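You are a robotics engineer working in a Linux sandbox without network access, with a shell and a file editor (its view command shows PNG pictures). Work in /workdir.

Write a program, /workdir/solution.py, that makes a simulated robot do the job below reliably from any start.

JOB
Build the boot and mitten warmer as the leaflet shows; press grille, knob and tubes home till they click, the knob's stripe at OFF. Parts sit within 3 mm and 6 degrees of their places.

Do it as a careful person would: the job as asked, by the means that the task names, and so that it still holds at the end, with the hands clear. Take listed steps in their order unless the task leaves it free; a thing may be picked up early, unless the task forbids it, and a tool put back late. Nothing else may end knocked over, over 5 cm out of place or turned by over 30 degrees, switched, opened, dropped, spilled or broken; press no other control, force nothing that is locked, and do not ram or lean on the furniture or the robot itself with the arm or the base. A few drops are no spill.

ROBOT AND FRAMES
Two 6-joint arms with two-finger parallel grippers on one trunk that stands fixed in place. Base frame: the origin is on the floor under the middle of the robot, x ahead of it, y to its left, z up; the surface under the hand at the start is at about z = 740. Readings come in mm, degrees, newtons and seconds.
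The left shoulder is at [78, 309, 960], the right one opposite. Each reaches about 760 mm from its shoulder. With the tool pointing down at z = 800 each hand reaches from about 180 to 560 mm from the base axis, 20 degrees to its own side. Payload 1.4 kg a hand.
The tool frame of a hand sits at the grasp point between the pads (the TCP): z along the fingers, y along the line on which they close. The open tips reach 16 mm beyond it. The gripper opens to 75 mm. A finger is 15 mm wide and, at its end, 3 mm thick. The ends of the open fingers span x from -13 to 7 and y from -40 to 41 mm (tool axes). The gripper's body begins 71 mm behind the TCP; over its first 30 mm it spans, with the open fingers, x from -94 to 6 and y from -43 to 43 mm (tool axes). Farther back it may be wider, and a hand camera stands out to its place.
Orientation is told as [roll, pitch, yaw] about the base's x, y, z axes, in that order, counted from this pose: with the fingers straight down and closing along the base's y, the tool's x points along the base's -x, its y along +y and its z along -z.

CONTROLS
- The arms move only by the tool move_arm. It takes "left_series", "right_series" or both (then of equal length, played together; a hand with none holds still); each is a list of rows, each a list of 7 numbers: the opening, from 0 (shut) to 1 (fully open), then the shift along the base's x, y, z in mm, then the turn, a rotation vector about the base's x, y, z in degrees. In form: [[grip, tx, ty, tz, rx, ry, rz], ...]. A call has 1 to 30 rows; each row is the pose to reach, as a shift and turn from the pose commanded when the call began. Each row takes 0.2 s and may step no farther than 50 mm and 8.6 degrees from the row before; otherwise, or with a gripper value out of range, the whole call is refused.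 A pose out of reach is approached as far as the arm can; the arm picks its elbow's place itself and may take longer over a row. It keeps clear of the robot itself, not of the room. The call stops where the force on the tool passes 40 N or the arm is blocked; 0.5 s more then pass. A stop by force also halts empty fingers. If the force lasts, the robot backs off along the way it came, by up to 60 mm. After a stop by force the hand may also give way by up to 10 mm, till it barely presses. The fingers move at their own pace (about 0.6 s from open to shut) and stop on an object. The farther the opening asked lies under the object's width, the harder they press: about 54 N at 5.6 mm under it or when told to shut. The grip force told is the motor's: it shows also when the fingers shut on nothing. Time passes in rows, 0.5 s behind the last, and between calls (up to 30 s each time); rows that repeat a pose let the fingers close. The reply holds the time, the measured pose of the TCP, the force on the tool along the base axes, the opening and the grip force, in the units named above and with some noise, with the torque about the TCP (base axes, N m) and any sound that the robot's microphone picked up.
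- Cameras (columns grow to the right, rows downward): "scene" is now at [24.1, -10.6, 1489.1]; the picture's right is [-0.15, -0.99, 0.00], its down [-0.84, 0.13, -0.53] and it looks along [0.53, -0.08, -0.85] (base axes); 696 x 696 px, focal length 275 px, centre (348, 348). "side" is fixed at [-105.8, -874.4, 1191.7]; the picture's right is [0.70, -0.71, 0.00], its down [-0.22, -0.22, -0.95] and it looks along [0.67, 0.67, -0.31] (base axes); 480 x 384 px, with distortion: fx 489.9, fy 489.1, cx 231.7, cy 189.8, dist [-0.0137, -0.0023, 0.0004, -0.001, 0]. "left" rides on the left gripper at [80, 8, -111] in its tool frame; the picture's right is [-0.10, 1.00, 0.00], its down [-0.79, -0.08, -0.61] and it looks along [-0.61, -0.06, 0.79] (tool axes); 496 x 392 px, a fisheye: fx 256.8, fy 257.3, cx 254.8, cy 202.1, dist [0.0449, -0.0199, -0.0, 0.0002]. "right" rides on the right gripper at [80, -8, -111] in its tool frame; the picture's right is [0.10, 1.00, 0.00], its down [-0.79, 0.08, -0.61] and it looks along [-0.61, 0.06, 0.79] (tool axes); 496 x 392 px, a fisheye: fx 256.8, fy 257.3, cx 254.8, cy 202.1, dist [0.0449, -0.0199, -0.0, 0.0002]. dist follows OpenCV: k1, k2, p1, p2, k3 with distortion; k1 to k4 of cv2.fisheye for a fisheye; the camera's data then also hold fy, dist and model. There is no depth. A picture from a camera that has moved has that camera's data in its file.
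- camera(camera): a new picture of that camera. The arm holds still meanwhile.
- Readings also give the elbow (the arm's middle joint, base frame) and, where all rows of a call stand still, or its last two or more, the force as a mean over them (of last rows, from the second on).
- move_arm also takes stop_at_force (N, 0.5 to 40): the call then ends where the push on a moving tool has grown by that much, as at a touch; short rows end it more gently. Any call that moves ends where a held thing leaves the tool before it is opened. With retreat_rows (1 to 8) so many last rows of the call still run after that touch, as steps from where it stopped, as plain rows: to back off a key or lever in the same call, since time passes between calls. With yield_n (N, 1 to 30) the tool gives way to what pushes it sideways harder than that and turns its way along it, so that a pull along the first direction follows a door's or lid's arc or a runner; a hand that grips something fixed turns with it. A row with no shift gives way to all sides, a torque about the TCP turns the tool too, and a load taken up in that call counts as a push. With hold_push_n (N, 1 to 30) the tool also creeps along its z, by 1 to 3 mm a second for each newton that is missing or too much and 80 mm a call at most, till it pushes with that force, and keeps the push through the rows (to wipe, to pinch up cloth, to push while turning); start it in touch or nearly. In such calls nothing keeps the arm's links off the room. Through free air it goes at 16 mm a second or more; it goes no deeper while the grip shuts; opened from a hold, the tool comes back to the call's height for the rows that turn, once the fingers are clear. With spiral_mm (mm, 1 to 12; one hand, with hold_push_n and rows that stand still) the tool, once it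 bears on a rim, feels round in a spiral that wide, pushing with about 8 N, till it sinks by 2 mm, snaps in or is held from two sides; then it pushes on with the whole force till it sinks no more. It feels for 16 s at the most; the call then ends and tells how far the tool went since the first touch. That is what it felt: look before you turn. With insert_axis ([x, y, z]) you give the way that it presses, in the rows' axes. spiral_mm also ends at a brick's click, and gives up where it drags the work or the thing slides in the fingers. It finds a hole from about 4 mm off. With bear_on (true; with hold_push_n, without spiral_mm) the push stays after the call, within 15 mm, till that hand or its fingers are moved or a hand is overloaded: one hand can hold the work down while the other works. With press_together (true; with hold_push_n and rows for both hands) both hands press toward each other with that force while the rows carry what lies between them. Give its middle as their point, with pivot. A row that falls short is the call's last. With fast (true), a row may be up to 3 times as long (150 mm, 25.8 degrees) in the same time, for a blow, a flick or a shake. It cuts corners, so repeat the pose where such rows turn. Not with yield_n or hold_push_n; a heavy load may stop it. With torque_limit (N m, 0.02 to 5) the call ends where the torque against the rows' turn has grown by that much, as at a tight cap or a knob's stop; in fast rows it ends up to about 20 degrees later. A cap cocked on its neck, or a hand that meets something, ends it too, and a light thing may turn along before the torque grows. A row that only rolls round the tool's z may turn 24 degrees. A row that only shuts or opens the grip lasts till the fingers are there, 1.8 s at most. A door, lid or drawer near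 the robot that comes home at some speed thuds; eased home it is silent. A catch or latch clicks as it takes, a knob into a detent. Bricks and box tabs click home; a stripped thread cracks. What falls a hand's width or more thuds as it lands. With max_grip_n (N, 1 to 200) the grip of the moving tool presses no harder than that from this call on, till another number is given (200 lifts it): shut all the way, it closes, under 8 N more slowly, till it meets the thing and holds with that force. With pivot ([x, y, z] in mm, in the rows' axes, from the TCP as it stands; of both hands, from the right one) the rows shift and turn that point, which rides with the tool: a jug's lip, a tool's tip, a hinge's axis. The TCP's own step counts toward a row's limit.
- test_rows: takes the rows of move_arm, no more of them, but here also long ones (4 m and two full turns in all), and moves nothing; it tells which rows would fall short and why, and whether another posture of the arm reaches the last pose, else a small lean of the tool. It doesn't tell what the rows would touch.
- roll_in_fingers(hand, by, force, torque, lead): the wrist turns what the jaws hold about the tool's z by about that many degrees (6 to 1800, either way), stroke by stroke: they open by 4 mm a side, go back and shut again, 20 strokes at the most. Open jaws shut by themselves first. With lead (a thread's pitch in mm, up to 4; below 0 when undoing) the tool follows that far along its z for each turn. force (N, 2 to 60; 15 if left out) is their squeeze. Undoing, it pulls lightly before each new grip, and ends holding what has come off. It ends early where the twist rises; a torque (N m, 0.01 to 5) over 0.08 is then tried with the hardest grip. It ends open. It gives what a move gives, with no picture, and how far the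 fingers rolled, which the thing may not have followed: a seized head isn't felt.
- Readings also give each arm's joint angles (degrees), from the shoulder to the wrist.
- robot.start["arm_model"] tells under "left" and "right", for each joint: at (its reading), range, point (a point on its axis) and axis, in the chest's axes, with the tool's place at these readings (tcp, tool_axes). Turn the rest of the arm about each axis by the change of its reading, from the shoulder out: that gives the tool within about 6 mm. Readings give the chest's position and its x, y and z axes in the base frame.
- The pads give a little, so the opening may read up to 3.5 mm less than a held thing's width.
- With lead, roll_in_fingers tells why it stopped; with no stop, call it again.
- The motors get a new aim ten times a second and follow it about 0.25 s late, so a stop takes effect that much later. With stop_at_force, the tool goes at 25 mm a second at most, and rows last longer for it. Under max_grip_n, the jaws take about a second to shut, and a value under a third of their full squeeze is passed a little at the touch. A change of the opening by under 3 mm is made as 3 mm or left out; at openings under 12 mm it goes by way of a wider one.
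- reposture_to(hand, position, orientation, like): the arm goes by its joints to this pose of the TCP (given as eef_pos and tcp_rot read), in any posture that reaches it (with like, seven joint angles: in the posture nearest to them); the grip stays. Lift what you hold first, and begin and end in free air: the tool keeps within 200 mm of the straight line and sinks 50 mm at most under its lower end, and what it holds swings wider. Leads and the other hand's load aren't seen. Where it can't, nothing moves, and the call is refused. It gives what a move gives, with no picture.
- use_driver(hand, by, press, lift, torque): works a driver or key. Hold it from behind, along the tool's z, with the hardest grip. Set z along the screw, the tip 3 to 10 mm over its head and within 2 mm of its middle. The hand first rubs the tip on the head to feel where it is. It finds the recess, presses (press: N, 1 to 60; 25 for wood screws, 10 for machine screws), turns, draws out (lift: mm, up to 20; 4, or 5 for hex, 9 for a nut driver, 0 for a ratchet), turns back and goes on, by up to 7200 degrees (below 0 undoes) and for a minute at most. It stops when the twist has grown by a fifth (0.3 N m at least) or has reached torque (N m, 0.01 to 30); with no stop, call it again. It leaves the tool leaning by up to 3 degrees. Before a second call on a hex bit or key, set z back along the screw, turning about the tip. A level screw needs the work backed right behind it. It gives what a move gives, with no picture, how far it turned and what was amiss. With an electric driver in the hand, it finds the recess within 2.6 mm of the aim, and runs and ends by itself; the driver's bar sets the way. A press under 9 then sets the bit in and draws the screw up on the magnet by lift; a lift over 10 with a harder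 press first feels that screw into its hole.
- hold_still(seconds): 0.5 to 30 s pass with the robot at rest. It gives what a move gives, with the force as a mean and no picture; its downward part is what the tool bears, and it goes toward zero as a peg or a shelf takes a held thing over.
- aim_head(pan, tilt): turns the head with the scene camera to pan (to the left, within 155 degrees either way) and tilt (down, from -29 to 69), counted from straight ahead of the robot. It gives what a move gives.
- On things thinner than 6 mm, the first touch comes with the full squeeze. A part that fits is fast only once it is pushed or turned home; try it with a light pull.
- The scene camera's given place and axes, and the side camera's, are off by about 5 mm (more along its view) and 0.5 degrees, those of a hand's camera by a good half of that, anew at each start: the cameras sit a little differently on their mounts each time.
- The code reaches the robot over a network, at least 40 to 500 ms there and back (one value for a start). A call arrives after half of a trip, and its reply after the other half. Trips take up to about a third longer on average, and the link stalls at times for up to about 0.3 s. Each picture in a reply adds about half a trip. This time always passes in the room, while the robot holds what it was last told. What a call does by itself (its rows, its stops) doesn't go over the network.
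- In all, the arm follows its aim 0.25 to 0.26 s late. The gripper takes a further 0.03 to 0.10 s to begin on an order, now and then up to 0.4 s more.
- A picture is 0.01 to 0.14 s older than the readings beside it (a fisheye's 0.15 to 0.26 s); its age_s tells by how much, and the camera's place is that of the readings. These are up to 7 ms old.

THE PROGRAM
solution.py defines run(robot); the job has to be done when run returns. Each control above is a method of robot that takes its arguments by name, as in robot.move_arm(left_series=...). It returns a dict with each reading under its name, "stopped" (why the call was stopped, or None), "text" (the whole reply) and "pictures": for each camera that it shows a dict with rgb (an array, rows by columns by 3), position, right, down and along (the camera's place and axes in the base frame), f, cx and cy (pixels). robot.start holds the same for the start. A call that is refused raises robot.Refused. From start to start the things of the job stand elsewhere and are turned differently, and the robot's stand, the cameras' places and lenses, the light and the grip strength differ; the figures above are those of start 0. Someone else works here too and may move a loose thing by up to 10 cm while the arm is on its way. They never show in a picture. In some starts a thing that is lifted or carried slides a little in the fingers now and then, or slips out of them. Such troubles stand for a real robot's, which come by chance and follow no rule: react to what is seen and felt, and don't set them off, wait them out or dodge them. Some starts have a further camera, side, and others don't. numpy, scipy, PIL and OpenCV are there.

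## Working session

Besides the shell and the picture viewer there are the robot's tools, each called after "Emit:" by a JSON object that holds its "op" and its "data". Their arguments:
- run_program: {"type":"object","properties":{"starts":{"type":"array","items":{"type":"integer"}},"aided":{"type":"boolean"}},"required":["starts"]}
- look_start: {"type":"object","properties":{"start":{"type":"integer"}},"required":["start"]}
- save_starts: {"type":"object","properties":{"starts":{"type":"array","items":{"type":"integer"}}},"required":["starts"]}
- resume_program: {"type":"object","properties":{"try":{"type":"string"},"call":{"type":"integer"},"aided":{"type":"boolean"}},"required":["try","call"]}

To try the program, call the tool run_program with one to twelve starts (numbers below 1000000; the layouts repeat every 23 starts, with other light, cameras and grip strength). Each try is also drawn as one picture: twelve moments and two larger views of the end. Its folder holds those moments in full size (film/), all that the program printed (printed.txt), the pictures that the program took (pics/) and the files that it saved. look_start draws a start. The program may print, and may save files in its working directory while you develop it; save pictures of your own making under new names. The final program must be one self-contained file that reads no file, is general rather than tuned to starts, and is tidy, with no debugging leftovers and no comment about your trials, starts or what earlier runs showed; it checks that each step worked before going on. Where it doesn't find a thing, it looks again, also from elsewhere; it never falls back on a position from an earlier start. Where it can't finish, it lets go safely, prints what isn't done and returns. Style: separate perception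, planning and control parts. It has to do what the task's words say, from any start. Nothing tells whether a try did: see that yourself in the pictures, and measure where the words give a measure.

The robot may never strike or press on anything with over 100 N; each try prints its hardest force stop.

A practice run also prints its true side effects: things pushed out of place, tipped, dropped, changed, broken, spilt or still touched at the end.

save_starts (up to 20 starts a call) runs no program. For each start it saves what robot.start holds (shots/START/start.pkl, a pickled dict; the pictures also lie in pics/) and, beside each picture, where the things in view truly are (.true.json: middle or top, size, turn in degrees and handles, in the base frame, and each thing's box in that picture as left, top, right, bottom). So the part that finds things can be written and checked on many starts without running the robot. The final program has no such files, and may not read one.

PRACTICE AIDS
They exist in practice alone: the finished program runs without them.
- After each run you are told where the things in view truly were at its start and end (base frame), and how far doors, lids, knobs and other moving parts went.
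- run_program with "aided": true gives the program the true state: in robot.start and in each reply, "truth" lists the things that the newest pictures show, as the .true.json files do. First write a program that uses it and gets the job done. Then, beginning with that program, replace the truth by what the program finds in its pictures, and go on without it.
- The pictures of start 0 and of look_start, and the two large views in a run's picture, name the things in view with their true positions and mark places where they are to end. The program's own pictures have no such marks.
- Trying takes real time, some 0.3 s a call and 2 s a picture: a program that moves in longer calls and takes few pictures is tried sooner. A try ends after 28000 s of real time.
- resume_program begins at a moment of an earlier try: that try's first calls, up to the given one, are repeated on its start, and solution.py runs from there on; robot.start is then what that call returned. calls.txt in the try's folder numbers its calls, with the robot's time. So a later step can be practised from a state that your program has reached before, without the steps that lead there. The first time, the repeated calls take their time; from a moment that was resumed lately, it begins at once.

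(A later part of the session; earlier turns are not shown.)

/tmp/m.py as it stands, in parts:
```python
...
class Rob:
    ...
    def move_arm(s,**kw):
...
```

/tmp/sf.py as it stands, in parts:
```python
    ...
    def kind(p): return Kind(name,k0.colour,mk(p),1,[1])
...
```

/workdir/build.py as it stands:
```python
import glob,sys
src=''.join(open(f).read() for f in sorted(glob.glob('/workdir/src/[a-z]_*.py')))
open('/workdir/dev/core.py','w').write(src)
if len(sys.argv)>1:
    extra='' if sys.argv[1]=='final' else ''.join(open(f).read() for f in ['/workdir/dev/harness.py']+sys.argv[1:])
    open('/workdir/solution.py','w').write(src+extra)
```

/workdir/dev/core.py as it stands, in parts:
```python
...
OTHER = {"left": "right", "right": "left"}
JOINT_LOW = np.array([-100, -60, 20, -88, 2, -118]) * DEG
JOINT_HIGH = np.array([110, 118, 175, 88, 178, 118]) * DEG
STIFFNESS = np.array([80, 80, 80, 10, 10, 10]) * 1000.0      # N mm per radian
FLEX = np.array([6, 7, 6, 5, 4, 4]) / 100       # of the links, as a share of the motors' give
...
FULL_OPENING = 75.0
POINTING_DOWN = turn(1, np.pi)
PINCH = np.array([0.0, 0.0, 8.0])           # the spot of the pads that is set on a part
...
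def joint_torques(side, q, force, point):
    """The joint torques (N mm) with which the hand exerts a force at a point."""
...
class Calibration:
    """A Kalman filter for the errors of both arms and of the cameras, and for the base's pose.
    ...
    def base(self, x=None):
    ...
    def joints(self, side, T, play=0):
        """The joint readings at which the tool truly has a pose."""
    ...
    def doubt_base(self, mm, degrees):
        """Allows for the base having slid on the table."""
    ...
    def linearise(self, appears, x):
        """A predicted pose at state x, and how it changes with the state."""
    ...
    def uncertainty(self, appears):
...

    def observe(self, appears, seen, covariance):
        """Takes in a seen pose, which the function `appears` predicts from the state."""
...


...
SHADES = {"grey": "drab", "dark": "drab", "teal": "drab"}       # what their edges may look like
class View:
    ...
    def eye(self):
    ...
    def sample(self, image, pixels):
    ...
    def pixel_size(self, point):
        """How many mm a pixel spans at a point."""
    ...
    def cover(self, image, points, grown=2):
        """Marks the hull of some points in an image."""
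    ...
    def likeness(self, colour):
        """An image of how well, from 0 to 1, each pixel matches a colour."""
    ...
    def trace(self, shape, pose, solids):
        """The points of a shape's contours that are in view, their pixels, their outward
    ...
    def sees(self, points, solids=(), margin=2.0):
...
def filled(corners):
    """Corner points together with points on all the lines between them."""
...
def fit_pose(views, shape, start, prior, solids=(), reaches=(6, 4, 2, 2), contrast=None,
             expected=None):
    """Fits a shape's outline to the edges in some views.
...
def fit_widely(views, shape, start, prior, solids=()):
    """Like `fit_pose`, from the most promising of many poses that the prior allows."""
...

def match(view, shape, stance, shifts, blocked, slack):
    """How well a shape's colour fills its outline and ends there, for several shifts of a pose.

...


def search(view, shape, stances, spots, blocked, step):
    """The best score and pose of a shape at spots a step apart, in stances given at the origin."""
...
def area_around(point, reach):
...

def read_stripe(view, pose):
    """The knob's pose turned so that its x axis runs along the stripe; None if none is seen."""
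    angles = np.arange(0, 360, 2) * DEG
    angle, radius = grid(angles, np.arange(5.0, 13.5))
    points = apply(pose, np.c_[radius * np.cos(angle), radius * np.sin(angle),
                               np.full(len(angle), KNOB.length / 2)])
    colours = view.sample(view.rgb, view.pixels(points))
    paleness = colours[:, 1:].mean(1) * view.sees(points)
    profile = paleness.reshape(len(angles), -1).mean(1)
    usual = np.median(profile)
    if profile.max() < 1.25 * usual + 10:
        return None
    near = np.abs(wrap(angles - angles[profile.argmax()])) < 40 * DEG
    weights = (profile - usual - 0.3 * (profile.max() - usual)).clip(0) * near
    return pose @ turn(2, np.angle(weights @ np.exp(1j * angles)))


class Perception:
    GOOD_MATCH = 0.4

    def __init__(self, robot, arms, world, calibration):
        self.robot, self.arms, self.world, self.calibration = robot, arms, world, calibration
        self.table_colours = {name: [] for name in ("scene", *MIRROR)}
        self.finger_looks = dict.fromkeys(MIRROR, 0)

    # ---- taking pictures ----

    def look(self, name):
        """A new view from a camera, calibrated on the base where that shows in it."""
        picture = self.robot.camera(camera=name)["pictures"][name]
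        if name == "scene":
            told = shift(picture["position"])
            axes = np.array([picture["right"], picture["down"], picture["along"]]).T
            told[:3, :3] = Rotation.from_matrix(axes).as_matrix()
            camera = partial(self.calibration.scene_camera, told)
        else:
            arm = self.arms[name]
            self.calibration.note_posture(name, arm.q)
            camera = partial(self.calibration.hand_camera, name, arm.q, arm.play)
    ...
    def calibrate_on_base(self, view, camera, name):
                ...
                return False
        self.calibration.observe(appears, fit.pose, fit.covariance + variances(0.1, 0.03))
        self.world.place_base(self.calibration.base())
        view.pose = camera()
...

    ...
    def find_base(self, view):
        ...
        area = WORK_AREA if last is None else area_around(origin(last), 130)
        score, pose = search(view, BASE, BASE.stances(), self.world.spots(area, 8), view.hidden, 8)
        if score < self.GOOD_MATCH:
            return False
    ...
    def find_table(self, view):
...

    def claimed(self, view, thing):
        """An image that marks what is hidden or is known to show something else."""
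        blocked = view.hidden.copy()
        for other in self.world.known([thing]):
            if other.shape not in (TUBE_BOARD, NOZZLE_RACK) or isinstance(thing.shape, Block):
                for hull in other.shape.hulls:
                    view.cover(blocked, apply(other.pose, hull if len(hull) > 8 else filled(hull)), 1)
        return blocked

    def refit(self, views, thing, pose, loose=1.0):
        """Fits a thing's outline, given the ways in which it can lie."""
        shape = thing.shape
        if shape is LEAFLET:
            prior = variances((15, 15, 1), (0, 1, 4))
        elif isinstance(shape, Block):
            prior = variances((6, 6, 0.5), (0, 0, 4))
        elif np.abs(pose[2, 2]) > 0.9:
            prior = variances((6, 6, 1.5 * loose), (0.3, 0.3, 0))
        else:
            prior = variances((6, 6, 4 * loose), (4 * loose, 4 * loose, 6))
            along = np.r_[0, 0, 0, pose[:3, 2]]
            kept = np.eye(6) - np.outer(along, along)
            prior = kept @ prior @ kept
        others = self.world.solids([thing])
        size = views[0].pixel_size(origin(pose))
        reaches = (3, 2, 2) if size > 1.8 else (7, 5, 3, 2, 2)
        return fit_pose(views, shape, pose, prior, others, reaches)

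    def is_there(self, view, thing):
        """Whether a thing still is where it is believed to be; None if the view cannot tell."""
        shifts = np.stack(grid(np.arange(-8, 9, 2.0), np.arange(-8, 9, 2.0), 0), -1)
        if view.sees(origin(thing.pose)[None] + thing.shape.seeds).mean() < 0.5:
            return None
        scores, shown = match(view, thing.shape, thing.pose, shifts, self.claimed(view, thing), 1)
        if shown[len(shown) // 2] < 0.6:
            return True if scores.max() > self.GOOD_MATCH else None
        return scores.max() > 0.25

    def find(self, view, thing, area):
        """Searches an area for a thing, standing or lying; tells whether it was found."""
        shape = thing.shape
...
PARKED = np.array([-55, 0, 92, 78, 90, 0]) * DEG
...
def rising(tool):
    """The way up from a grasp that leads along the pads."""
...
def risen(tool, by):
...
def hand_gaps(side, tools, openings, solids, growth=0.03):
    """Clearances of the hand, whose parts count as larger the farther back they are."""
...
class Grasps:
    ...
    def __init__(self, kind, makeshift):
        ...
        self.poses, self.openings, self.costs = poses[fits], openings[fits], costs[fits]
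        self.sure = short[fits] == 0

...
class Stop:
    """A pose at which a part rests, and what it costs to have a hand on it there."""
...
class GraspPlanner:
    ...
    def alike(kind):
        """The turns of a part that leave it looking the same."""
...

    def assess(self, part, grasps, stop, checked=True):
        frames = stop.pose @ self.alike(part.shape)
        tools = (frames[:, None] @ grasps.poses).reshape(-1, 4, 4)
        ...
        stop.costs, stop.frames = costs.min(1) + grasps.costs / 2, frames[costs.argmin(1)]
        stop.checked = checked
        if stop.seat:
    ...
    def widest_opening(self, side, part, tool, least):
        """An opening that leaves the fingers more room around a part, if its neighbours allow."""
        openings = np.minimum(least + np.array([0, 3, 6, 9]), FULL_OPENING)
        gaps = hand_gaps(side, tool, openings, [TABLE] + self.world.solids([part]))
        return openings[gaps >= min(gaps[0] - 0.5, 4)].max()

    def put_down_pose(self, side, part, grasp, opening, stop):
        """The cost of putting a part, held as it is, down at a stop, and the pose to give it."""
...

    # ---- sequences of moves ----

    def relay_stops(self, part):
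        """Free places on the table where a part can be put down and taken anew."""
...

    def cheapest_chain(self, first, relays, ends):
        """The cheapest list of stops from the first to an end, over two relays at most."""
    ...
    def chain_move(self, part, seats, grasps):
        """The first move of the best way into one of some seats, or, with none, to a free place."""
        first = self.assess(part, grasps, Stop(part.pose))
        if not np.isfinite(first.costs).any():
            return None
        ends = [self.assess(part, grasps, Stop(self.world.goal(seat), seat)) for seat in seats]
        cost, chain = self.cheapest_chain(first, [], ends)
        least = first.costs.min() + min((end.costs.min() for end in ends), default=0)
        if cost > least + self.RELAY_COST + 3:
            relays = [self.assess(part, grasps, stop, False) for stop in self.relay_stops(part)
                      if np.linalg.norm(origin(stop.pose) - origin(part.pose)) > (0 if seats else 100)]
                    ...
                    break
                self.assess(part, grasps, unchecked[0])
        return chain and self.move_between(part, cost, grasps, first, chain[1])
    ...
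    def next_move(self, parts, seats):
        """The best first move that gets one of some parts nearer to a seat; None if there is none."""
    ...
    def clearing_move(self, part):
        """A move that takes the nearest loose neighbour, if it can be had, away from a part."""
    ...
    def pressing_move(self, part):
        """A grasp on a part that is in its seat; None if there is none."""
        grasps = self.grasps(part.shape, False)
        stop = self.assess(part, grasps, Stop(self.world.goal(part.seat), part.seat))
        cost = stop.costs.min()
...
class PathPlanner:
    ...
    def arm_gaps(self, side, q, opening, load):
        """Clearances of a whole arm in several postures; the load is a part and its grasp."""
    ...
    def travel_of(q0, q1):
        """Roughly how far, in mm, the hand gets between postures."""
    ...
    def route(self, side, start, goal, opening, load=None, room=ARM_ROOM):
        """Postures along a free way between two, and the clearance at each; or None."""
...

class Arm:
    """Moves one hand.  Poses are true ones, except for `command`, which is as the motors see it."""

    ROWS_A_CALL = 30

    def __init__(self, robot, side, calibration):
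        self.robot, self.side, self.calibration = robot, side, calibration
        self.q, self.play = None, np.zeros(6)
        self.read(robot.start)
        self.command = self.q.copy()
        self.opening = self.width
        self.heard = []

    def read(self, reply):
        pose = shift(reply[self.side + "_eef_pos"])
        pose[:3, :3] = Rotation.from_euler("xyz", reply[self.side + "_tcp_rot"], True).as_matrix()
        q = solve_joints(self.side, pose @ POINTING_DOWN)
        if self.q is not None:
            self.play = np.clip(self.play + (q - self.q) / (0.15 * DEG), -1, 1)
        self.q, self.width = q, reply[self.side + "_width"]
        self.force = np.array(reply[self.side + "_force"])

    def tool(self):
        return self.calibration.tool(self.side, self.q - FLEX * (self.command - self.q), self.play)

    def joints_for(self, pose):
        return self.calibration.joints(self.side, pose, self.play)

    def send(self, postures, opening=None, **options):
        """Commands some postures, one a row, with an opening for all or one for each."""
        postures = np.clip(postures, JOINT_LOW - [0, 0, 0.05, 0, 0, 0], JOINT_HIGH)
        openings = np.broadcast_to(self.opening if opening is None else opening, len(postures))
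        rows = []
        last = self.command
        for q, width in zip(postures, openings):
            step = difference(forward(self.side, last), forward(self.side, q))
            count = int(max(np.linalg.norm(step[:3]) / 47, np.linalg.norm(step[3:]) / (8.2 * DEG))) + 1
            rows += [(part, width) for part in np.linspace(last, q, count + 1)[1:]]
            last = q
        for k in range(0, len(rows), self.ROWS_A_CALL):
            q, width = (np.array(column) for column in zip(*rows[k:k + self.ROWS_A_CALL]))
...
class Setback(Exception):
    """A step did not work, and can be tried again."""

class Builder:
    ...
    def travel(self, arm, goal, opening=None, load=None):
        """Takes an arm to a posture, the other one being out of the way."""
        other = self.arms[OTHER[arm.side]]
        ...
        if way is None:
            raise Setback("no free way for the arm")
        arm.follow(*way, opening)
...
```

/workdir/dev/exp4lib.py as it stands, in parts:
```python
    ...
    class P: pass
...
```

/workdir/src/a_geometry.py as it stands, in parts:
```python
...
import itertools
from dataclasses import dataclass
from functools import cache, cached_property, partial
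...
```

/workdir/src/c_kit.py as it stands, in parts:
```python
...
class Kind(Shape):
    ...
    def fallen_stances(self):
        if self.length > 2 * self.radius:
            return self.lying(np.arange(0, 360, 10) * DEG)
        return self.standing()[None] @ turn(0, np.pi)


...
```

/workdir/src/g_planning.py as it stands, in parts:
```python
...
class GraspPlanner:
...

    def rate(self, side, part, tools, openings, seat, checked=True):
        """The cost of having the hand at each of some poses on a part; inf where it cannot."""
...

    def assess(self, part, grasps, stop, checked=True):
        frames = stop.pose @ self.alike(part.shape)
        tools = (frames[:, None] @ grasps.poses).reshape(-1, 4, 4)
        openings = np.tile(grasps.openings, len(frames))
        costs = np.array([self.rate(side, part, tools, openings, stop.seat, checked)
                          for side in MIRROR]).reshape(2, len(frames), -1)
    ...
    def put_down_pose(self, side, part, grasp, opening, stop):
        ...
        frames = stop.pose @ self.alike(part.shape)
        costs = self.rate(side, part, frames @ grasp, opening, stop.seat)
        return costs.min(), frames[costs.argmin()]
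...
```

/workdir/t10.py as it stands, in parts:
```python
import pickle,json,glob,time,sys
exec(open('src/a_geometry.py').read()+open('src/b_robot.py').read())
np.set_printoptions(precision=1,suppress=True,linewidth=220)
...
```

```bash
cd /workdir; cat > dev/why.py <<'E'
import sys; sys.path.insert(0,'/workdir/dev')
from p import *
def why(P,part,pose,seat,side,makeshift=True):
    G=P.grasps(part.shape,makeshift);frames=pose@P.alike(part.shape);tools=(frames[:,None]@G.poses).reshape(-1,4,4)
    gi=np.tile(np.arange(len(G.poses)),len(frames))
    lean,roll=np.pi-lean_of(tools),np.abs(tools[:,2,1])
    q=P.calibration.joints(side,tools);m=joint_margin(q);rise=seat.depth+12 if seat else 30
    m2=joint_margin(P.calibration.joints(side,risen(tools,rise)))
    k=np.flatnonzero((m>-1)&(lean<95*DEG));print(side,'reachable',len(k),'best margin',m.max().round(1))
    if not len(k): return
    solids=[TABLE]+P.world.solids([part]);op=G.openings[gi[k]]
    g1=clearance(*P.calibration.link_balls(side,q[k]),solids+TRUNK);g2=hand_gaps(side,tools[k],op,solids);g3=hand_gaps(side,tools[k],op,[TABLE])
    sc=np.minimum.reduce([m[k],m2[k],g1-10,g2,(0.7-roll[k])*30,(78-lean[k]/DEG)])
    for j in np.argsort(-sc)[:6]:
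        g=G.poses[gi[k[j]]];print('   q',q[k[j]]/DEG,f'm {m[k[j]]:.1f} {m2[k[j]]:.1f} link {g1[j]:.1f} hand {g2[j]:.1f} table {g3[j]:.1f} roll {roll[k[j]]:.2f} lean {lean[k[j]]/DEG:.0f} op {op[j]:.0f} skew {np.degrees(np.arcsin(g[2,1])):.0f} tcp',origin(g))
if __name__=='__main__':
    steps,w,cal=make(16);P=GraspPlanner(w,cal)
    p=[p for p in w.loose(SHORT_TUBE) if origin(p.pose)[0]>650][0]
    G=P.grasps(SHORT_TUBE,True);print(len(G.poses),np.unique(G.openings.round(),return_counts=True))
    for side in MIRROR: why(P,p,p.pose,None,side)
E
python dev/why.py
```

```text
298 (array([40., 42., 44., 51., 52., 67., 68.]), array([ 20,  20, 124,  36,  34,  32,  32]))
left reachable 2651 best margin 29.3
   q [ 20.49  78.94  35.07  27.81  82.43 -99.98] m 6.5 14.1 link 30.0 hand 0.5 table 0.5 roll 0.61 lean 38 op 40 skew 0 tcp [14.  0. 24.]
   q [ 22.87  76.44  40.25  24.91  83.86 -98.07] m 9.1 15.8 link 30.0 hand 0.5 table 0.5 roll 0.61 lean 38 op 40 skew 0 tcp [14.  0.  0.]
   q [ 22.87  76.44  40.25  24.91  83.86 -98.07] m 9.1 15.8 link 30.0 hand 0.5 table 0.5 roll 0.61 lean 38 op 40 skew 0 tcp [-14.   0.  -0.]
   q [20.27 76.16 40.19 23.39 94.1  79.91] m 9.1 15.7 link 30.0 hand -0.4 table -0.4 roll 0.61 lean 39 op 40 skew 0 tcp [13.69  0.   26.91]
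   q [  19.01   80.13   31.22   33.11   69.76 -101.79] m 4.6 12.8 link 30.0 hand -0.4 table -0.4 roll 0.61 lean 39 op 40 skew 0 tcp [13.69  0.    2.91]
   q [17.94 79.12 34.14 26.37 92.63 78.09] m 6.1 13.7 link 30.0 hand -0.4 table -0.4 roll 0.61 lean 39 op 40 skew 0 tcp [13.69  0.    2.91]
right reachable 1117 best margin 23.3
   q [ 34.75  89.5   26.58   5.19  99.37 -70.89] m 2.3 13.6 link 20.9 hand -9.3 table -9.3 roll 0.82 lean 58 op 51 skew 18 tcp [ 9.37 -3.22  9.89]
   q [ 33.83  78.71  49.4   -6.86  98.6  -71.39] m 13.7 20.4 link 25.2 hand -9.3 table -9.3 roll 0.82 lean 58 op 51 skew 18 tcp [ 9.37 -3.22 33.89]
   q [ 38.1   90.47  29.07   1.58 117.45 -74.03] m 3.5 14.9 link 19.4 hand -9.8 table -9.8 roll 0.88 lean 61 op 51 skew 18 tcp [11.33 -2.54 31.83]
   q [ 35.89  88.62  33.27  -4.51 103.92 -76.4 ] m 5.6 16.1 link 22.3 hand -10.2 table -10.2 roll 0.88 lean 62 op 51 skew 18 tcp [ 9.37 -3.22  9.89]
   q [ 35.02  79.73  52.47 -14.85 103.15 -76.83] m 15.2 22.3 link 12.0 hand -10.2 table -10.2 roll 0.88 lean 62 op 51 skew 18 tcp [ 9.37 -3.22 33.89]
   q [ 32.47  80.24  42.12   2.44  93.59 -66.47] m 10.1 17.0 link 30.0 hand -10.3 table -10.3 roll 0.75 lean 54 op 52 skew 18 tcp [ 7.36 -2.53 31.77]
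```

```bash
cd /workdir; python - <<'E'
def sub(f,a,b,n=1):
    s=open(f).read();assert s.count(a)>=1,(f,a);open(f,'w').write(s.replace(a,b,n))
f='src/g_planning.py'
s=open(f).read()
i=s.index('    def rate(');j=s.index('    def assess(')
s=s[:i]+'''    def rate(self, side, part, tools, openings, sure, seat, checked=True):
        """The cost of having the hand at each of some poses on a part; inf where it cannot.

        With a makeshift grasp the hand may roll farther, and may brush against things.
        """
        costs = np.full(len(tools), np.inf)
        rise = seat.depth + SEAT_RISE if seat else LOOK_RISE
        lean, roll = (np.pi - lean_of(tools)) / DEG, np.abs(tools[:, 2, 1])
        k = np.flatnonzero((lean < 78) & (roll < np.where(sure, 0.52, 0.75)))
        k = k[joint_margin(solve_joints(side, tools[k])) > -8]
        q = self.calibration.joints(side, tools[k])
        margin = np.minimum(joint_margin(q),
                            joint_margin(self.calibration.joints(side, risen(tools[k], rise))))
        k, q, margin = k[margin > 1], q[margin > 1], margin[margin > 1]
        openings, slack = (np.broadcast_to(values, len(tools))[k]
                           for values in (openings, np.where(sure, 0, 3)))
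        lowest = apply(tools[k], [(7, 0, 16), (-7, 0, 16), (95, 0, -112)])[..., 2].min(1)
        gaps = np.minimum(lowest - TABLE_HEIGHT - (openings / 2 + 3) * roll[k], 20)
        if checked and len(k):
            solids = [TABLE] + self.world.solids([part])
            gaps = clearance(*self.calibration.link_balls(side, q), solids + TRUNK) - 10
            for height in (seat.recess if seat else 0, rise):
                free = gaps + slack > 1.5
                gaps[free] = np.minimum(gaps[free], hand_gaps(
                    side, risen(tools[k[free]], height), openings[free], solids))
        leaning = ((lean[k] - 10) / 45) ** 2 * (1.0 if seat else 0.3)
        if seat:
            leaning += ((lean[k] - 54).clip(0) / 8) ** 2
        tightness = np.where(gaps > 1.5, 10 / gaps.clip(1), 10 - 2 * gaps)
        costs[k] = np.where(gaps + slack > 1.5, tightness + 4 / margin + leaning + 4 * roll[k] ** 2,
                            np.inf)
        for failure in self.failures if len(k) else ():
            apart = difference(failure, tools[k]) / np.repeat([25, 15 * DEG], 3)
            costs[k] += 4 * np.exp(-0.5 * (apart ** 2).sum(1))
        return costs

'''+s[j:]
open(f,'w').write(s)
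sub(f,'''        openings = np.tile(grasps.openings, len(frames))
        costs = np.array([self.rate(side, part, tools, openings, stop.seat, checked)''','''        openings, sure = np.tile(grasps.openings, len(frames)), np.tile(grasps.sure, len(frames))
        costs = np.array([self.rate(side, part, tools, openings, sure, stop.seat, checked)''')
sub(f,'''costs = self.rate(side, part, frames @ grasp, opening, stop.seat)''','''costs = self.rate(side, part, frames @ grasp, opening, stop.seat is not None, stop.seat)''')
E
python build.py; python dev/p.py 16 21 9 1
cat > dev/mix.py <<'E'
import sys; sys.path.insert(0,'/workdir/dev')
from p import *
def mixed(seed):
    rnd=np.random.default_rng(seed)
    while True:
        steps,w,cal=make(int(rnd.integers(23)));_,wt,_=make(int(rnd.integers(23)));_,wp,_=make(int(rnd.integers(23)))
        if any(t.pose is None for t in wt.parts+wt.fixtures[2:]+wp.parts): continue
        c=origin(wt.fixtures[2].pose);J=shift(c+np.r_[rnd.normal(0,15,2),0])@turn(2,rnd.normal(0,.2))@shift(-c)
        w.fixtures[2].pose=J@wt.fixtures[2].pose
        for a,t,p in zip(w.parts,wt.parts,wp.parts):
            a.pose=J@t.pose if a.shape in TUBES else shift(*rnd.normal(0,12,2),0)@p.pose@turn(2,rnd.uniform(0,6.3))
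        ok=True
        for a in w.parts:
            c,r=a.shape.balls();skip=[a]+([x for x in w.parts if x.shape in TUBES]+[w.fixtures[2]] if a.shape in TUBES else [])
            ok&=clearance(apply(a.pose,c),r,w.solids(skip))>(0 if a.shape in TUBES else 12)
        if ok: return steps,w,cal
if __name__=='__main__':
  for i in range(int(sys.argv[1]),int(sys.argv[2])):
    t0=time.time();r=plan_all(*mixed(i))
    if 'FAIL' in r or 'clear' in r or 'NOP' in r: print(i,f'{time.time()-t0:.0f}s',r,flush=True)
E
export OMP_NUM_THREADS=1; (timeout 500 python dev/mix.py 0 40 > /tmp/pa.txt &  timeout 500 python dev/mix.py 40 80 > /tmp/pb.txt; wait); cat /tmp/pa.txt /tmp/pb.txt
```

```text
16 17s gri:L25>25(7) sho:L*38>0,L36>54(28) lon:L54>54,R36>54(18)
21 7s sho:L45>54(9) lon:L*23>0,R48>42(20)
9 7s sho:R52>48(6) sho:L12>12,L36>54(11) lon:L19>18,R48>42(11) boo:R*63>63,L40>40(24)
1 9s sho:L24>24,L48>42(12) sho:L*8>0,R48>42(19)
```

```bash
cd /workdir; cat > /tmp/b.py <<'E'
import sys;sys.path.insert(0,'/workdir/dev')
from util import *
for run in ('011_start21','011_start4','010_start4'):
    C=calls(run);cmd={s:rq(C[0][2],s) for s in MIRROR};out={s:[] for s in MIRROR}
    for n,(name,kw,r) in enumerate(C[1:45]):
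        if name!='move_arm': continue
        if r['stopped']: break
        for s in MIRROR:
            if s+'_series' in kw:
                row=np.array(kw[s+'_series'][-1]);T=displaced(forward(s,cmd[s]),np.r_[row[1:4],row[4:]*DEG]);cmd[s]=solve_joints(s,T);q=rq(r,s)
                if len(kw[s+'_series'])>4: out[s].append(np.r_[(cmd[s]-q)/DEG,origin(forward(s,q))-origin(T)])
    for s in MIRROR:
        a=np.array(out[s]);print(run,s,len(a),'mean',a.mean(0),'sd',a.std(0))
for f in glob.glob('/workdir/runs/01[346]*/state*.pkl'):
    st=pickle.load(open(f,'rb'));print(f[14:],{s:(a.get('bias',np.zeros(6))/DEG).round(2).tolist() for s,a in st['arms'].items()})
E
python /tmp/b.py
```

```text
011_start21 left 14 mean [-0.06  0.26 -0.04  0.09 -0.15 -0.05  0.45 -0.16  1.38] sd [0.24 0.4  0.42 0.47 0.22 0.37 1.96 1.66 2.84]
011_start21 right 7 mean [ 0.    0.18 -0.39  0.34  0.02  0.08 -0.26 -0.13  0.29] sd [0.21 0.58 0.64 0.35 0.31 0.28 1.62 0.58 1.68]
011_start4 left 18 mean [ 0.02  0.15 -0.16  0.5  -0.09 -0.03  1.9  -0.06  0.88] sd [0.15 0.48 0.39 0.89 0.2  0.27 4.29 2.4  4.53]
011_start4 right 7 mean [-0.11 -0.14  0.09 -0.06 -0.07  0.04  0.19  0.47 -0.21] sd [0.22 0.31 0.27 0.32 0.22 0.22 0.62 0.95 1.94]
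010_start4 left 9 mean [-0.    0.28 -0.27  0.12 -0.06 -0.15  0.21  0.74  0.77] sd [0.22 0.43 0.44 0.45 0.11 0.3  1.72 1.05 1.74]
010_start4 right 7 mean [ 0.   -0.1  -0.02  0.02 -0.06  0.14 -0.16 -0.4  -0.35] sd [0.14 0.43 0.48 0.47 0.25 0.3  0.98 1.38 1.81]
014_start21/state60.pkl {'left': [0.09, -0.08, -0.63, 0.28, -0.17, 0.03], 'right': [0.0, 0.0, 0.0, 0.0, 0.0, 0.0]}
014_start21/state76.pkl {'left': [0.03, 0.09, -1.02, 0.47, -0.14, -0.04], 'right': [0.0, 0.0, 0.0, 0.0, 0.0, 0.0]}
014_start21/state216.pkl {'left': [0.07, 0.25, -0.3, 0.08, 0.02, 0.16], 'right': [-0.03, -0.35, 0.32, -0.52, 0.0, 0.05]}
014_start21/state206.pkl {'left': [0.09, 0.09, -0.19, -0.05, -0.08, 0.21], 'right': [-0.03, -0.35, 0.32, -0.52, 0.0, 0.05]}
014_start21/state137.pkl {'left': [-0.0, 0.25, -1.11, 0.57, -0.06, -0.09], 'right': [-0.03, -0.35, 0.32, -0.52, 0.0, 0.05]}
014_start21/state86.pkl {'left': [-0.0, 0.25, -1.11, 0.57, -0.06, -0.09], 'right': [0.0, 0.0, 0.0, 0.0, 0.0, 0.0]}
014_start21/state259.pkl {'left': [0.07, 0.25, -0.3, 0.08, 0.02, 0.16], 'right': [-0.07, -0.67, 0.65, -0.61, -0.01, -0.0]}
014_start21/state190.pkl {'left': [0.12, -0.32, 0.07, -0.34, -0.37, 0.35], 'right': [-0.03, -0.35, 0.32, -0.52, 0.0, 0.05]}
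013_start21/state117.pkl {'left': [0.0, 0.0, 0.0, 0.0, 0.0, 0.0], 'right': [0.0, 0.0, 0.0, 0.0, 0.0, 0.0]}
016_start21/state42.pkl {'left': [-0.0, -0.08, -0.3, 0.08, -0.02, -0.02], 'right': [0.0, 0.0, 0.0, 0.0, 0.0, 0.0]}
016_start21/state68.pkl {'left': [0.09, -0.15, -0.12, -0.26, 0.16, -0.09], 'right': [0.0, 0.0, 0.0, 0.0, 0.0, 0.0]}
016_start21/state90.pkl {'left': [0.05, -0.12, -0.08, 0.01, 0.01, -0.04], 'right': [0.0, 0.0, 0.0, 0.0, 0.0, 0.0]}
016_start21/state7.pkl {'left': [-0.0, -0.08, -0.3, 0.08, -0.02, -0.02], 'right': [0.0, 0.0, 0.0, 0.0, 0.0, 0.0]}
```

```bash
cd /workdir; python - <<'E'
def sub(f,a,b,n=1):
    s=open(f).read();assert s.count(a)>=1,(f,a);open(f,'w').write(s.replace(a,b,n))
# ---- planner: explicit solids, and the order of two seats
f='src/g_planning.py'
sub(f,'''    def rate(self, side, part, tools, openings, sure, seat, checked=True):
        """The cost of having the hand at each of some poses on a part; inf where it cannot.

        With a makeshift grasp the hand may roll farther, and may brush against things.
''','''    def obstacles(self, part):
        return [TABLE] + self.world.solids([part])

    def rate(self, side, tools, openings, sure, seat, solids):
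        """The cost of having the hand at each of some poses on a part; inf where it cannot.

        With a makeshift grasp the hand may roll farther, and may brush against things.
        With no solids given, only the table is minded, and that roughly.
''')
sub(f,'''        if checked and len(k):
            solids = [TABLE] + self.world.solids([part])
''','''        if solids and len(k):
''')
sub(f,'''    def assess(self, part, grasps, stop, checked=True):
        frames = stop.pose @ self.alike(part.shape)''','''    def assess(self, grasps, stop, solids):
        frames = stop.pose @ self.alike(grasps.kind)''')
sub(f,'self.rate(side, part, tools, openings, sure, stop.seat, checked)','self.rate(side, tools, openings, sure, stop.seat, solids)')
sub(f,'stop.checked = checked','stop.checked = solids is not None')
sub(f,'''        self.sure = short[fits] == 0''','''        self.kind, self.sure = kind, short[fits] == 0''')
sub(f,'hand_gaps(side, tool, openings, [TABLE] + self.world.solids([part]))','hand_gaps(side, tool, openings, self.obstacles(part))')
s=open(f).read()
i=s.index('    def put_down_pose');j=s.index('    # ---- sequences of moves')
s=s[:i]+'''    def place_for(self, side, part, grasp, stops):
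        """The best pose, and its seat, for a part held as it is at one of some stops; or None."""
        solids, options = self.obstacles(part), []
        for stop in stops:
            frames = stop.pose @ self.alike(part.shape)
            costs = self.rate(side, frames @ grasp, part.shape.width + 9, False, stop.seat, solids)
            options.append((costs.min(), frames[costs.argmin()], stop.seat))
        best = min(options, key=lambda option: option[0], default=(np.inf,))
        return best[1:] if np.isfinite(best[0]) else None

'''+s[j:]
open(f,'w').write(s)
sub(f,'''        first = self.assess(part, grasps, Stop(part.pose))
        if not np.isfinite(first.costs).any():
            return None
        ends = [self.assess(part, grasps, Stop(self.world.goal(seat), seat)) for seat in seats]
''','''        solids = self.obstacles(part)
        first = self.assess(grasps, Stop(part.pose), solids)
        if not np.isfinite(first.costs).any():
            return None
        ends = self.seat_stops(grasps, seats, solids)
''')
sub(f,'self.assess(part, grasps, stop, False)','self.assess(grasps, stop, None)')
sub(f,'self.assess(part, grasps, unchecked[0])','self.assess(grasps, unchecked[0], solids)')
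sub(f,'self.assess(part, grasps, Stop(self.world.goal(part.seat), part.seat))','self.assess(grasps, Stop(self.world.goal(part.seat), part.seat), self.obstacles(part))')
sub(f,'''    def cheapest_chain(self''','''    def seat_stops(self, grasps, seats, solids):
        """Stops at some seats; one that would hamper the filling of another costs more."""
        def ease(stop):
            return np.sort(stop.costs.min(0)[grasps.sure].clip(0, 20))[:grasps.sure.sum() // 2].mean()

        stops = [self.assess(grasps, Stop(self.world.goal(seat), seat), solids) for seat in seats]
        harms = [sum(ease(self.assess(grasps, Stop(other.pose, other.seat),
                                      solids + grasps.kind.solids(stop.pose))) - ease(other)
                     for other in stops if other is not stop) for stop in stops]
        for stop, harm in zip(stops, harms):
            stop.costs += 1.5 * (harm - min(harms))
        return stops

    def cheapest_chain(self''')
sub('src/c_kit.py','''        if self.length > 2 * self.radius:
            return self.lying(np.arange(0, 360, 10) * DEG)
        return self.standing()[None] @ turn(0, np.pi)
''','''        return self.lying(np.arange(0, 360 if self.length > 2 * self.radius else 0, 10) * DEG)
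''')
# ---- vision
f='src/e_vision.py'
sub(f,'''def match(view, shape''','''def fit_near_or_far(view, shape, pose, near, far, solids=()):
    """Fits within a tight prior, unless a wide one allows a clearly better fit."""
    fit = fit_pose([view], shape, pose, near, solids, (5, 3, 2, 2))
    if fit.support < 0.75:
        wide = fit_widely([view], shape, pose, far, solids)
        if wide.support > fit.support + 0.15:
            return wide
    return fit


def match(view, shape''')
# ---- calibration
sub('src/d_calibration.py','''    def observe(self''','''    def surprise(self, appears, seen, covariance):
        """By how many standard deviations a seen pose differs from what was expected."""
        expected, H = self.linearise(appears, self.x)
        miss = difference(expected, seen)
        return np.sqrt(miss @ np.linalg.solve(H @ self.P @ H.T + covariance, miss))

    def observe(self''')
# ---- perception
f='src/f_perception.py'
s=open(f).read()
i=s.index('def read_stripe');j=s.index('class Perception')
s=s[:i]+'''def read_stripe(view, pose):
    """The knob's pose turned so that its x axis runs along the stripe; None if none is seen."""
    def paleness(frames, x, y):
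        points = apply(frames, np.stack(grid(x, y, KNOB.length / 2 + 0.5), -1))
        pixels = view.pixels(points)
        return view.sample(view.rgb, pixels)[..., 1:].mean(-1) * (1 - view.sample(view.hidden, pixels))

    spokes = pose @ turn(2, np.arange(0, 360, 3) * DEG)
    profile = paleness(spokes, np.arange(5.0, 12.5), [-0.7, 0.7]).mean(1)
    usual = np.median(profile)
    if profile.max() < 1.25 * usual + 10:
        return None
    pose = spokes[profile.argmax()]
    along, across = np.arange(4.0, 12.1), np.arange(-3.6, 3.7, 0.3)
    noise = 0.5 * view.pixel_size(origin(pose))
    for _ in range(2):
        pale = paleness(pose, along, across).reshape(len(along), -1) - usual
        pale = (pale - 0.3 * pale.max(1, keepdims=True)).clip(0) + 1e-6
        weights = np.r_[np.minimum(2 * pale.max(1) / pale.max(), 1) / noise, 1 / 0.8]
        middles = np.r_[pale @ across / pale.sum(1), 0]
        pose = pose @ turn(2, np.arctan(np.polyfit(np.r_[along, 0], middles, 1, w=weights)[0]))
    return pose


def leeway(shape, pose):
    """The covariance of a thing's pose as found from afar, given the ways in which it can lie."""
    if shape is LEAFLET:
        return variances((15, 15, 1), (0, 1, 4))
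    if isinstance(shape, Block):
        return variances((6, 6, 0.7), (0, 0, 4))
    if np.abs(pose[2, 2]) > 0.9:
        return variances((6, 6, 1.5), (0.3, 0.3, 0))
    along = np.r_[0, 0, 0, pose[:3, 2]]
    kept = np.eye(6) - np.outer(along, along)
    return kept @ variances((6, 6, 4), (5, 5, 6)) @ kept


'''+s[j:]
open(f,'w').write(s)
sub(f,'''        self.finger_looks = dict.fromkeys(MIRROR, 0)
''','''        self.finger_looks = dict.fromkeys(MIRROR, 0)
        self.decoys = []            # shapes and poses that proved to be something else
''')
sub(f,'''        self.calibration.observe(appears, fit.pose, fit.covariance + variances(0.1, 0.03))
''','''        covariance = fit.covariance + variances(0.1, 0.03)
        if self.calibration.surprise(appears, fit.pose, covariance) > 7:
            self.calibration.doubt_base(10, 2)
        self.calibration.observe(appears, fit.pose, covariance)
''')
sub(f,'''        score, pose = search(view, BASE, BASE.stances(), self.world.spots(area, 8), view.hidden, 8)
''','''        stances = BASE.stances()
        if last is not None:
            stances = stances[np.abs(wrap(heading_of(stances) - heading_of(last))) < 60 * DEG]
        score, pose = search(view, BASE, stances, self.world.spots(area, 8), view.hidden, 8)
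''')
s=open(f).read()
i=s.index('    def claimed(')
s=s[:i]+'''    def claimed(self, view, thing):
        """An image that marks what is hidden or is known to show something else."""
        blocked = view.hidden.copy()
        others = [(other.shape, other.pose) for other in self.world.known([thing])
                  if isinstance(thing.shape, Block) or other.shape not in (TUBE_BOARD, NOZZLE_RACK)]
        decoys = [decoy for decoy in self.decoys if decoy[0] is thing.shape and thing.pose is None]
        for shape, pose in others + decoys:
            for hull in shape.hulls:
                view.cover(blocked, apply(pose, hull if len(hull) > 8 else filled(hull)), 1)
        return blocked

    def is_there(self, view, thing):
        """Whether a thing still is where it is believed to be; None if the view cannot tell."""
        shifts = np.stack(grid(np.arange(-8, 9, 2.0), np.arange(-8, 9, 2.0), 0), -1)
        if view.sees(origin(thing.pose)[None] + thing.shape.seeds).mean() < 0.5:
            return None
        scores, shown = match(view, thing.shape, thing.pose, shifts, self.claimed(view, thing), 1)
        if shown[len(shown) // 2] < 0.6:
            return True if scores.max() > self.GOOD_MATCH else None
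        return bool(scores.max() > 0.25)

    def find(self, view, thing, area, fallen=False):
        """Searches an area for a thing, also for it fallen over; tells whether it was found."""
        shape, is_part = thing.shape, isinstance(thing.shape, Kind)
        step = 8 if not is_part else 4 if shape in TUBES else 2.5
        spots = self.world.spots(area, step, 8)
        if view.fisheye is not None:
            spots = spots[np.linalg.norm(spots + TABLE_HEIGHT * UP - view.eye, axis=1) < 480]
        blocked = self.claimed(view, thing)
        score, pose = search(view, shape, shape.stances(), spots, blocked, step)
        if is_part and fallen and len(shape.fallen_stances()):
            other = search(view, shape, shape.fallen_stances(), self.world.raised(spots), blocked, step)
            score, pose = other if other[0] > score + 0.03 else (score, pose)
        if score < (0.25 if isinstance(shape, Block) else self.GOOD_MATCH):
            return False
        if view.fisheye is None:
            level = np.diag([1, 1, 0.3, 0.3, 0.3, 1] if is_part else np.ones(6))
            pose = fit_pose([view], shape, pose, level @ leeway(shape, pose) @ level,
                            self.world.solids([thing]), (3, 2, 2)).pose
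        turned = read_stripe(view, pose) if shape is KNOB else None
        thing.rest_at(pose if turned is None else turned)
        return True

    def take_stock(self, view, fallen=False):
        """Checks the loose things that a view shows, and searches it for moved and lost ones."""
        order = (LEAFLET, IMPELLER, KNOB, MITTEN, BOOT, GRILLE, SHORT_TUBE, LONG_TUBE, CARTRIDGE,
                 NOZZLE_RACK, TUBE_BOARD)
        things = sorted(self.world.fixtures + self.world.loose(), key=lambda t: order.index(t.shape))
        from_afar = view.fisheye is None
        moved = {thing: thing.pose for thing in things if thing.pose is not None
                 and (from_afar or np.linalg.norm(origin(thing.pose) - view.eye) < 380)
                 and self.is_there(view, thing) is False}
        for thing in moved:
            thing.pose = None
        for thing in things:
            if thing in moved:
                if not self.find(view, thing, area_around(origin(moved[thing]), 130), True):
                    thing.pose = moved[thing]
            elif thing.pose is None and (from_afar or isinstance(thing.shape, Kind)):
                nearby = thing.last_place is not None and self.find(
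                    view, thing, area_around(thing.last_place, 150), True)
                if not nearby:
                    self.find(view, thing, WORK_AREA, fallen)
        if from_afar:
            self.tell_boards_apart()

    def tell_boards_apart(self):
        """The two boards look alike from afar; the tubes' one is the one nearer to them."""
        boards = [thing for thing in self.world.fixtures if thing.shape is not LEAFLET]
        tubes = [origin(part.pose) for part in self.world.loose()
                 if part.shape in TUBES and part.pose is not None]
        if len(tubes) == 4 and all(board.pose is not None for board in boards):
            boards.sort(key=lambda board: np.linalg.norm(origin(board.pose) - np.mean(tubes, 0)))
            for board, shape in zip(boards, (TUBE_BOARD, NOZZLE_RACK)):
                board.pose, board.shape = shift(0, 0, shape.top - board.shape.top) @ board.pose, shape

    def measure(self, view, thing):
        """Measures a loose thing's pose from close by; tells whether that worked."""
        solids, wide = self.world.solids([thing]), leeway(thing.shape, thing.pose)
        if view.trace(thing.shape, thing.pose, solids)[3] < 0.3:
            return False
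        if thing.doubt is None:
            fit = fit_widely([view], thing.shape, thing.pose, wide, solids)
        else:
            fit = fit_near_or_far(view, thing.shape, thing.pose, thing.doubt, wide, solids)
        pose = read_stripe(view, fit.pose) if thing.shape is KNOB else fit.pose
        if fit.support < 0.45 or pose is None:
            return False
        thing.pose = pose if thing.shape is KNOB or isinstance(thing.shape, Block) else spun_like(
            pose, thing.pose)
        thing.doubt = 4 * fit.covariance + variances(1.5 * view.pixel_size(origin(pose)), 0.4)
        return True

    def study(self, view, part):
        """Measures a part, searching the view if it has moved, and then the things next to it."""
        self.take_stock(view)
        if not self.measure(view, part):
            believed, gone = part.pose, self.is_there(view, part) is False
            part.lose()
            if not (self.find(view, part, area_around(part.last_place, 130), True)
                    and self.measure(view, part)):
                if gone:
                    self.decoys.append((part.shape, believed))
                part.pose = None if gone else believed
                return False
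        for thing in self.world.loose() + self.world.fixtures:
            if thing is not part and thing.pose is not None and thing.shape is not LEAFLET:
                if min(solid.distance(origin(part.pose))
                       for solid in thing.shape.solids(thing.pose)) < 110:
                    self.measure(view, thing)
        return True

    # ---- parts in the hand and on the base ----

    def measure_held(self, view, part, tool, grasp):
        """The tool's pose in the frame of the part that it holds; None if the part is not seen."""
        pose = tool @ inverse(grasp)
        near, far = (carried_over(variances((mm, 0.6, mm), (0.7, degrees, 0.7)), tool @ shift(PINCH),
                                  origin(pose)) for mm, degrees in ((1.3, 1.5), (6, 7)))
        fit = fit_near_or_far(view, part.shape, pose, near, far)
        if fit.support < 0.45:
            return None
        pose = spun_like(fit.pose, pose)
        turned = read_stripe(view, pose) if part.shape is KNOB else None
        return inverse(pose if turned is None else turned) @ tool

    def measure_seated(self, view, part):
        """Measures a built-in part; tells whether it is in its seat, None if the view cannot."""
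        goal = spun_like(self.world.goal(part.seat), part.pose)
        solids = self.world.solids([part])
        lean = 2.5 if part.shape in TUBES and not part.clicked else 0.5
        prior = carried_over(variances((0.6, 0.6, 1.5), (lean, lean, 0)),
                             goal @ shift(0, 0, -part.shape.length / 2), origin(goal))
        fit = fit_pose([view], part.shape, goal, prior, solids, (5, 3, 2, 2))
        if fit.visible < 0.2:
            return None
        points, pixels, normals, _ = view.trace(part.shape, fit.pose, solids)
        colour = view.likeness(SHADES.get(part.shape.colour, part.shape.colour))
        if fit.support < 0.4 or view.sample(colour, pixels - 3 * normals).mean() < 0.5:
            return False
        if part.shape in TUBES:
            part.pose = spun_like(fit.pose, part.pose)
        return True
'''
open(f,'w').write(s)

# ---- control
f='src/h_control.py'
s=open(f).read()
s=s[:s.index('class Arm:')]+'''class Arm:
    """Moves one hand.  Poses are true ones, except for `command`, which is as the motors see it."""

    ROWS_A_CALL = 30
    DITHER = np.array([1, 1, -1, 1, 1, 1]) * 0.5 * DEG      # shakes the joints free of friction

    def __init__(self, robot, side, calibration):
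        self.robot, self.side, self.calibration = robot, side, calibration
        self.q, self.play, self.bias = None, np.zeros(6), np.zeros(6)
        self.sounds = ""
        self.read(robot.start)
        self.command = self.q.copy()
        self.opening = self.width

    def read(self, reply):
        pose = shift(reply[self.side + "_eef_pos"])
        pose[:3, :3] = Rotation.from_euler("xyz", reply[self.side + "_tcp_rot"], True).as_matrix()
        q = solve_joints(self.side, pose @ POINTING_DOWN)
        if self.q is not None:
            self.play = np.clip(self.play + (q - self.q) / (0.15 * DEG), -1, 1)
        self.q, self.width = q, reply[self.side + "_width"]
        self.sounds += " " + (reply.get("heard") or "")

    def listen(self):
        """The sounds since the last time."""
        sounds, self.sounds = self.sounds, ""
        return sounds

    def tool(self):
        return self.calibration.tool(self.side, self.q - FLEX * (self.command - self.q), self.play)

    def joints_for(self, pose):
        return self.calibration.joints(self.side, pose, self.play)

    def send(self, postures, opening=None):
        """Commands some postures, one a row."""
        postures = np.clip(postures, JOINT_LOW - [0, 0, 0.05, 0, 0, 0], JOINT_HIGH)
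        self.opening = self.opening if opening is None else opening
        rows, last = [], self.command
        for q in postures:
            step = difference(forward(self.side, last), forward(self.side, q))
            count = int(max(np.linalg.norm(step[:3]) / 46, np.linalg.norm(step[3:]) / (8 * DEG))) + 1
            rows += list(np.linspace(last, q, count + 1)[1:])
            last = q
        for k in range(0, len(rows), self.ROWS_A_CALL):
            q = np.array(rows[k:k + self.ROWS_A_CALL])
            steps = difference(forward(self.side, self.command), forward(self.side, q))
            grip = np.full(len(q), np.clip(self.opening / FULL_OPENING, 0, 1))
            series = np.c_[grip, steps[:, :3], steps[:, 3:] / DEG].tolist()
            reply = self.robot.move_arm(**{self.side + "_series": series})
            self.command = q[-1]
            self.read(reply)
            if reply["stopped"]:
                self.resync()
                raise Blocked(reply["stopped"])

    def resync(self):
        """Makes the robot's commanded pose, which a stop leaves unknown, the present one."""
        self.command, self.bias = self.q, np.zeros(6)
        pose = forward(self.side, self.q)
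        turns = Rotation.from_matrix((pose @ inverse(POINTING_DOWN))[:3, :3]).as_euler("xyz", True)
        with suppress(self.robot.Refused):
            self.read(self.robot.reposture_to(hand=self.side, position=origin(pose).tolist(),
                                              orientation=turns.tolist(),
                                              like=np.insert(self.q / DEG, 2, 0).tolist()))

    def set_opening(self, opening):
        self.send([self.command], opening)

    def follow(self, postures, gaps, opening=None):
        """Goes along a planned way, the slower the nearer it comes to things."""
        tools = forward(self.side, postures)
        steps = difference(tools[:-1], tools[1:])
        far = np.linalg.norm(steps[:, :3], axis=1)
        turned = np.linalg.norm(steps[:, 3:], axis=1)
        pace = np.clip(0.9 * np.minimum(gaps[:-1], gaps[1:]), 12, 44)
        time = np.r_[0, np.cumsum(np.maximum(far / pace, turned / (pace / 44 * 7.8 * DEG)) + 1e-6)]
        moments = np.linspace(0, time[-1], int(time[-1]) + 2)[1:]
        self.bias = np.zeros(6)
        self.send(np.stack([np.interp(moments, time, joint) for joint in postures.T], -1), opening)
        if np.abs(difference(tools[-1], forward(self.side, self.q))[:3]).max() > 25:
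            self.resync()
            raise Blocked("the arm fell short of its way")

    def pushing(self, force, point):
        """By how much the command must lead the joints for a point of the tool to exert a force."""
        point = apply(self.tool(), [point])[0]
        return joint_torques(self.side, self.q, force, point) * (1 + FLEX) / STIFFNESS

    def steer(self, stages, point=PINCH, dither=1.0, circling=0.0):
        """Goes straight through stages: a pose, a downward force at a point, a number of rows.

        With `circling`, a level force of that size goes round and round meanwhile.
        """
        pose, postures = self.tool(), []
        lead = self.command - self.joints_for(pose)
        for next_pose, force, rows in stages:
            shares = np.arange(1, rows + 1) / rows
            next_lead = self.pushing(-force * UP, point) + self.bias
            postures += list(self.joints_for(between(pose, next_pose, shares))
                             + lead + shares[:, None] * (next_lead - lead))
            pose, lead = next_pose, next_lead
        row = np.arange(len(postures))
        fading = np.clip(row[::-1] / 3, 0, 1)[:, None]
        sideways = np.array([self.pushing(np.eye(3)[k], point) for k in (0, 1)])
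        round_about = np.c_[np.cos(row * np.pi / 3), np.sin(row * np.pi / 3)] @ sideways
        shaking = (-1.0) ** row[:, None] * self.DITHER
        self.send(postures + fading * (dither * shaking + circling * round_about))

    def hover(self, pose, rows=3):
        """Goes to a pose in free air, and learns by how much the joints fall short there."""
        self.steer([(pose, 0, rows), (pose, 0, 5)])
        self.bias = self.bias + 0.6 * np.clip(self.joints_for(pose) - self.q, -DEG, DEG)

    def relax(self):
        """Takes all force off whatever the hand holds or touches."""
        self.steer([(self.tool(), 0, 5)], dither=0.6)

    def rise(self, by, along=None):
        """Goes up as far as the joints allow, by default along the pads."""
        tool = self.tool()
        heights = np.linspace(by, 0, 11)
        poses = shift(heights[:, None] * (rising(tool) if along is None else along)) @ tool
        margins = joint_margin(self.joints_for(poses))
        k = np.argmax(margins >= min(margins[-1], 0))
        self.steer([(poses[k], 0, int(heights[k] / 8) + 1)], dither=0)


class Insertion:
    """Feels a held part into its seat.  Offsets are those of its foot from the seat's mouth."""

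    HOVER = 7.0
    TOUCH = 3.0                     # N
    CIRCLES = (1.1, 1.6, 2.2)       # N
    PRESSES = (21.0, 27.0)          # N

    def __init__(self, arm, grasp, goal, seat):
        to_foot = shift(0, 0, -seat.kind.length / 2)
        self.arm, self.depth = arm, seat.depth
        self.at_mouth = shift(0, 0, seat.depth) @ goal @ grasp
        self.foot = origin(inverse(grasp) @ to_foot)
        self.mouth = apply(self.at_mouth, [self.foot])[0]
        self.tolerance = min(0.45 * seat.depth, 8)

    def tool_at(self, aside, height):
        return shift(*aside[:2], height) @ self.at_mouth

    def offset(self):
        return apply(self.arm.tool(), [self.foot])[0] - self.mouth

    def steer(self, aside, stages, **options):
        stages = [(self.tool_at(aside, height), force, rows) for height, force, rows in stages]
        self.arm.steer(stages, self.foot, **options)
        return self.offset()[2]

    def is_in(self):
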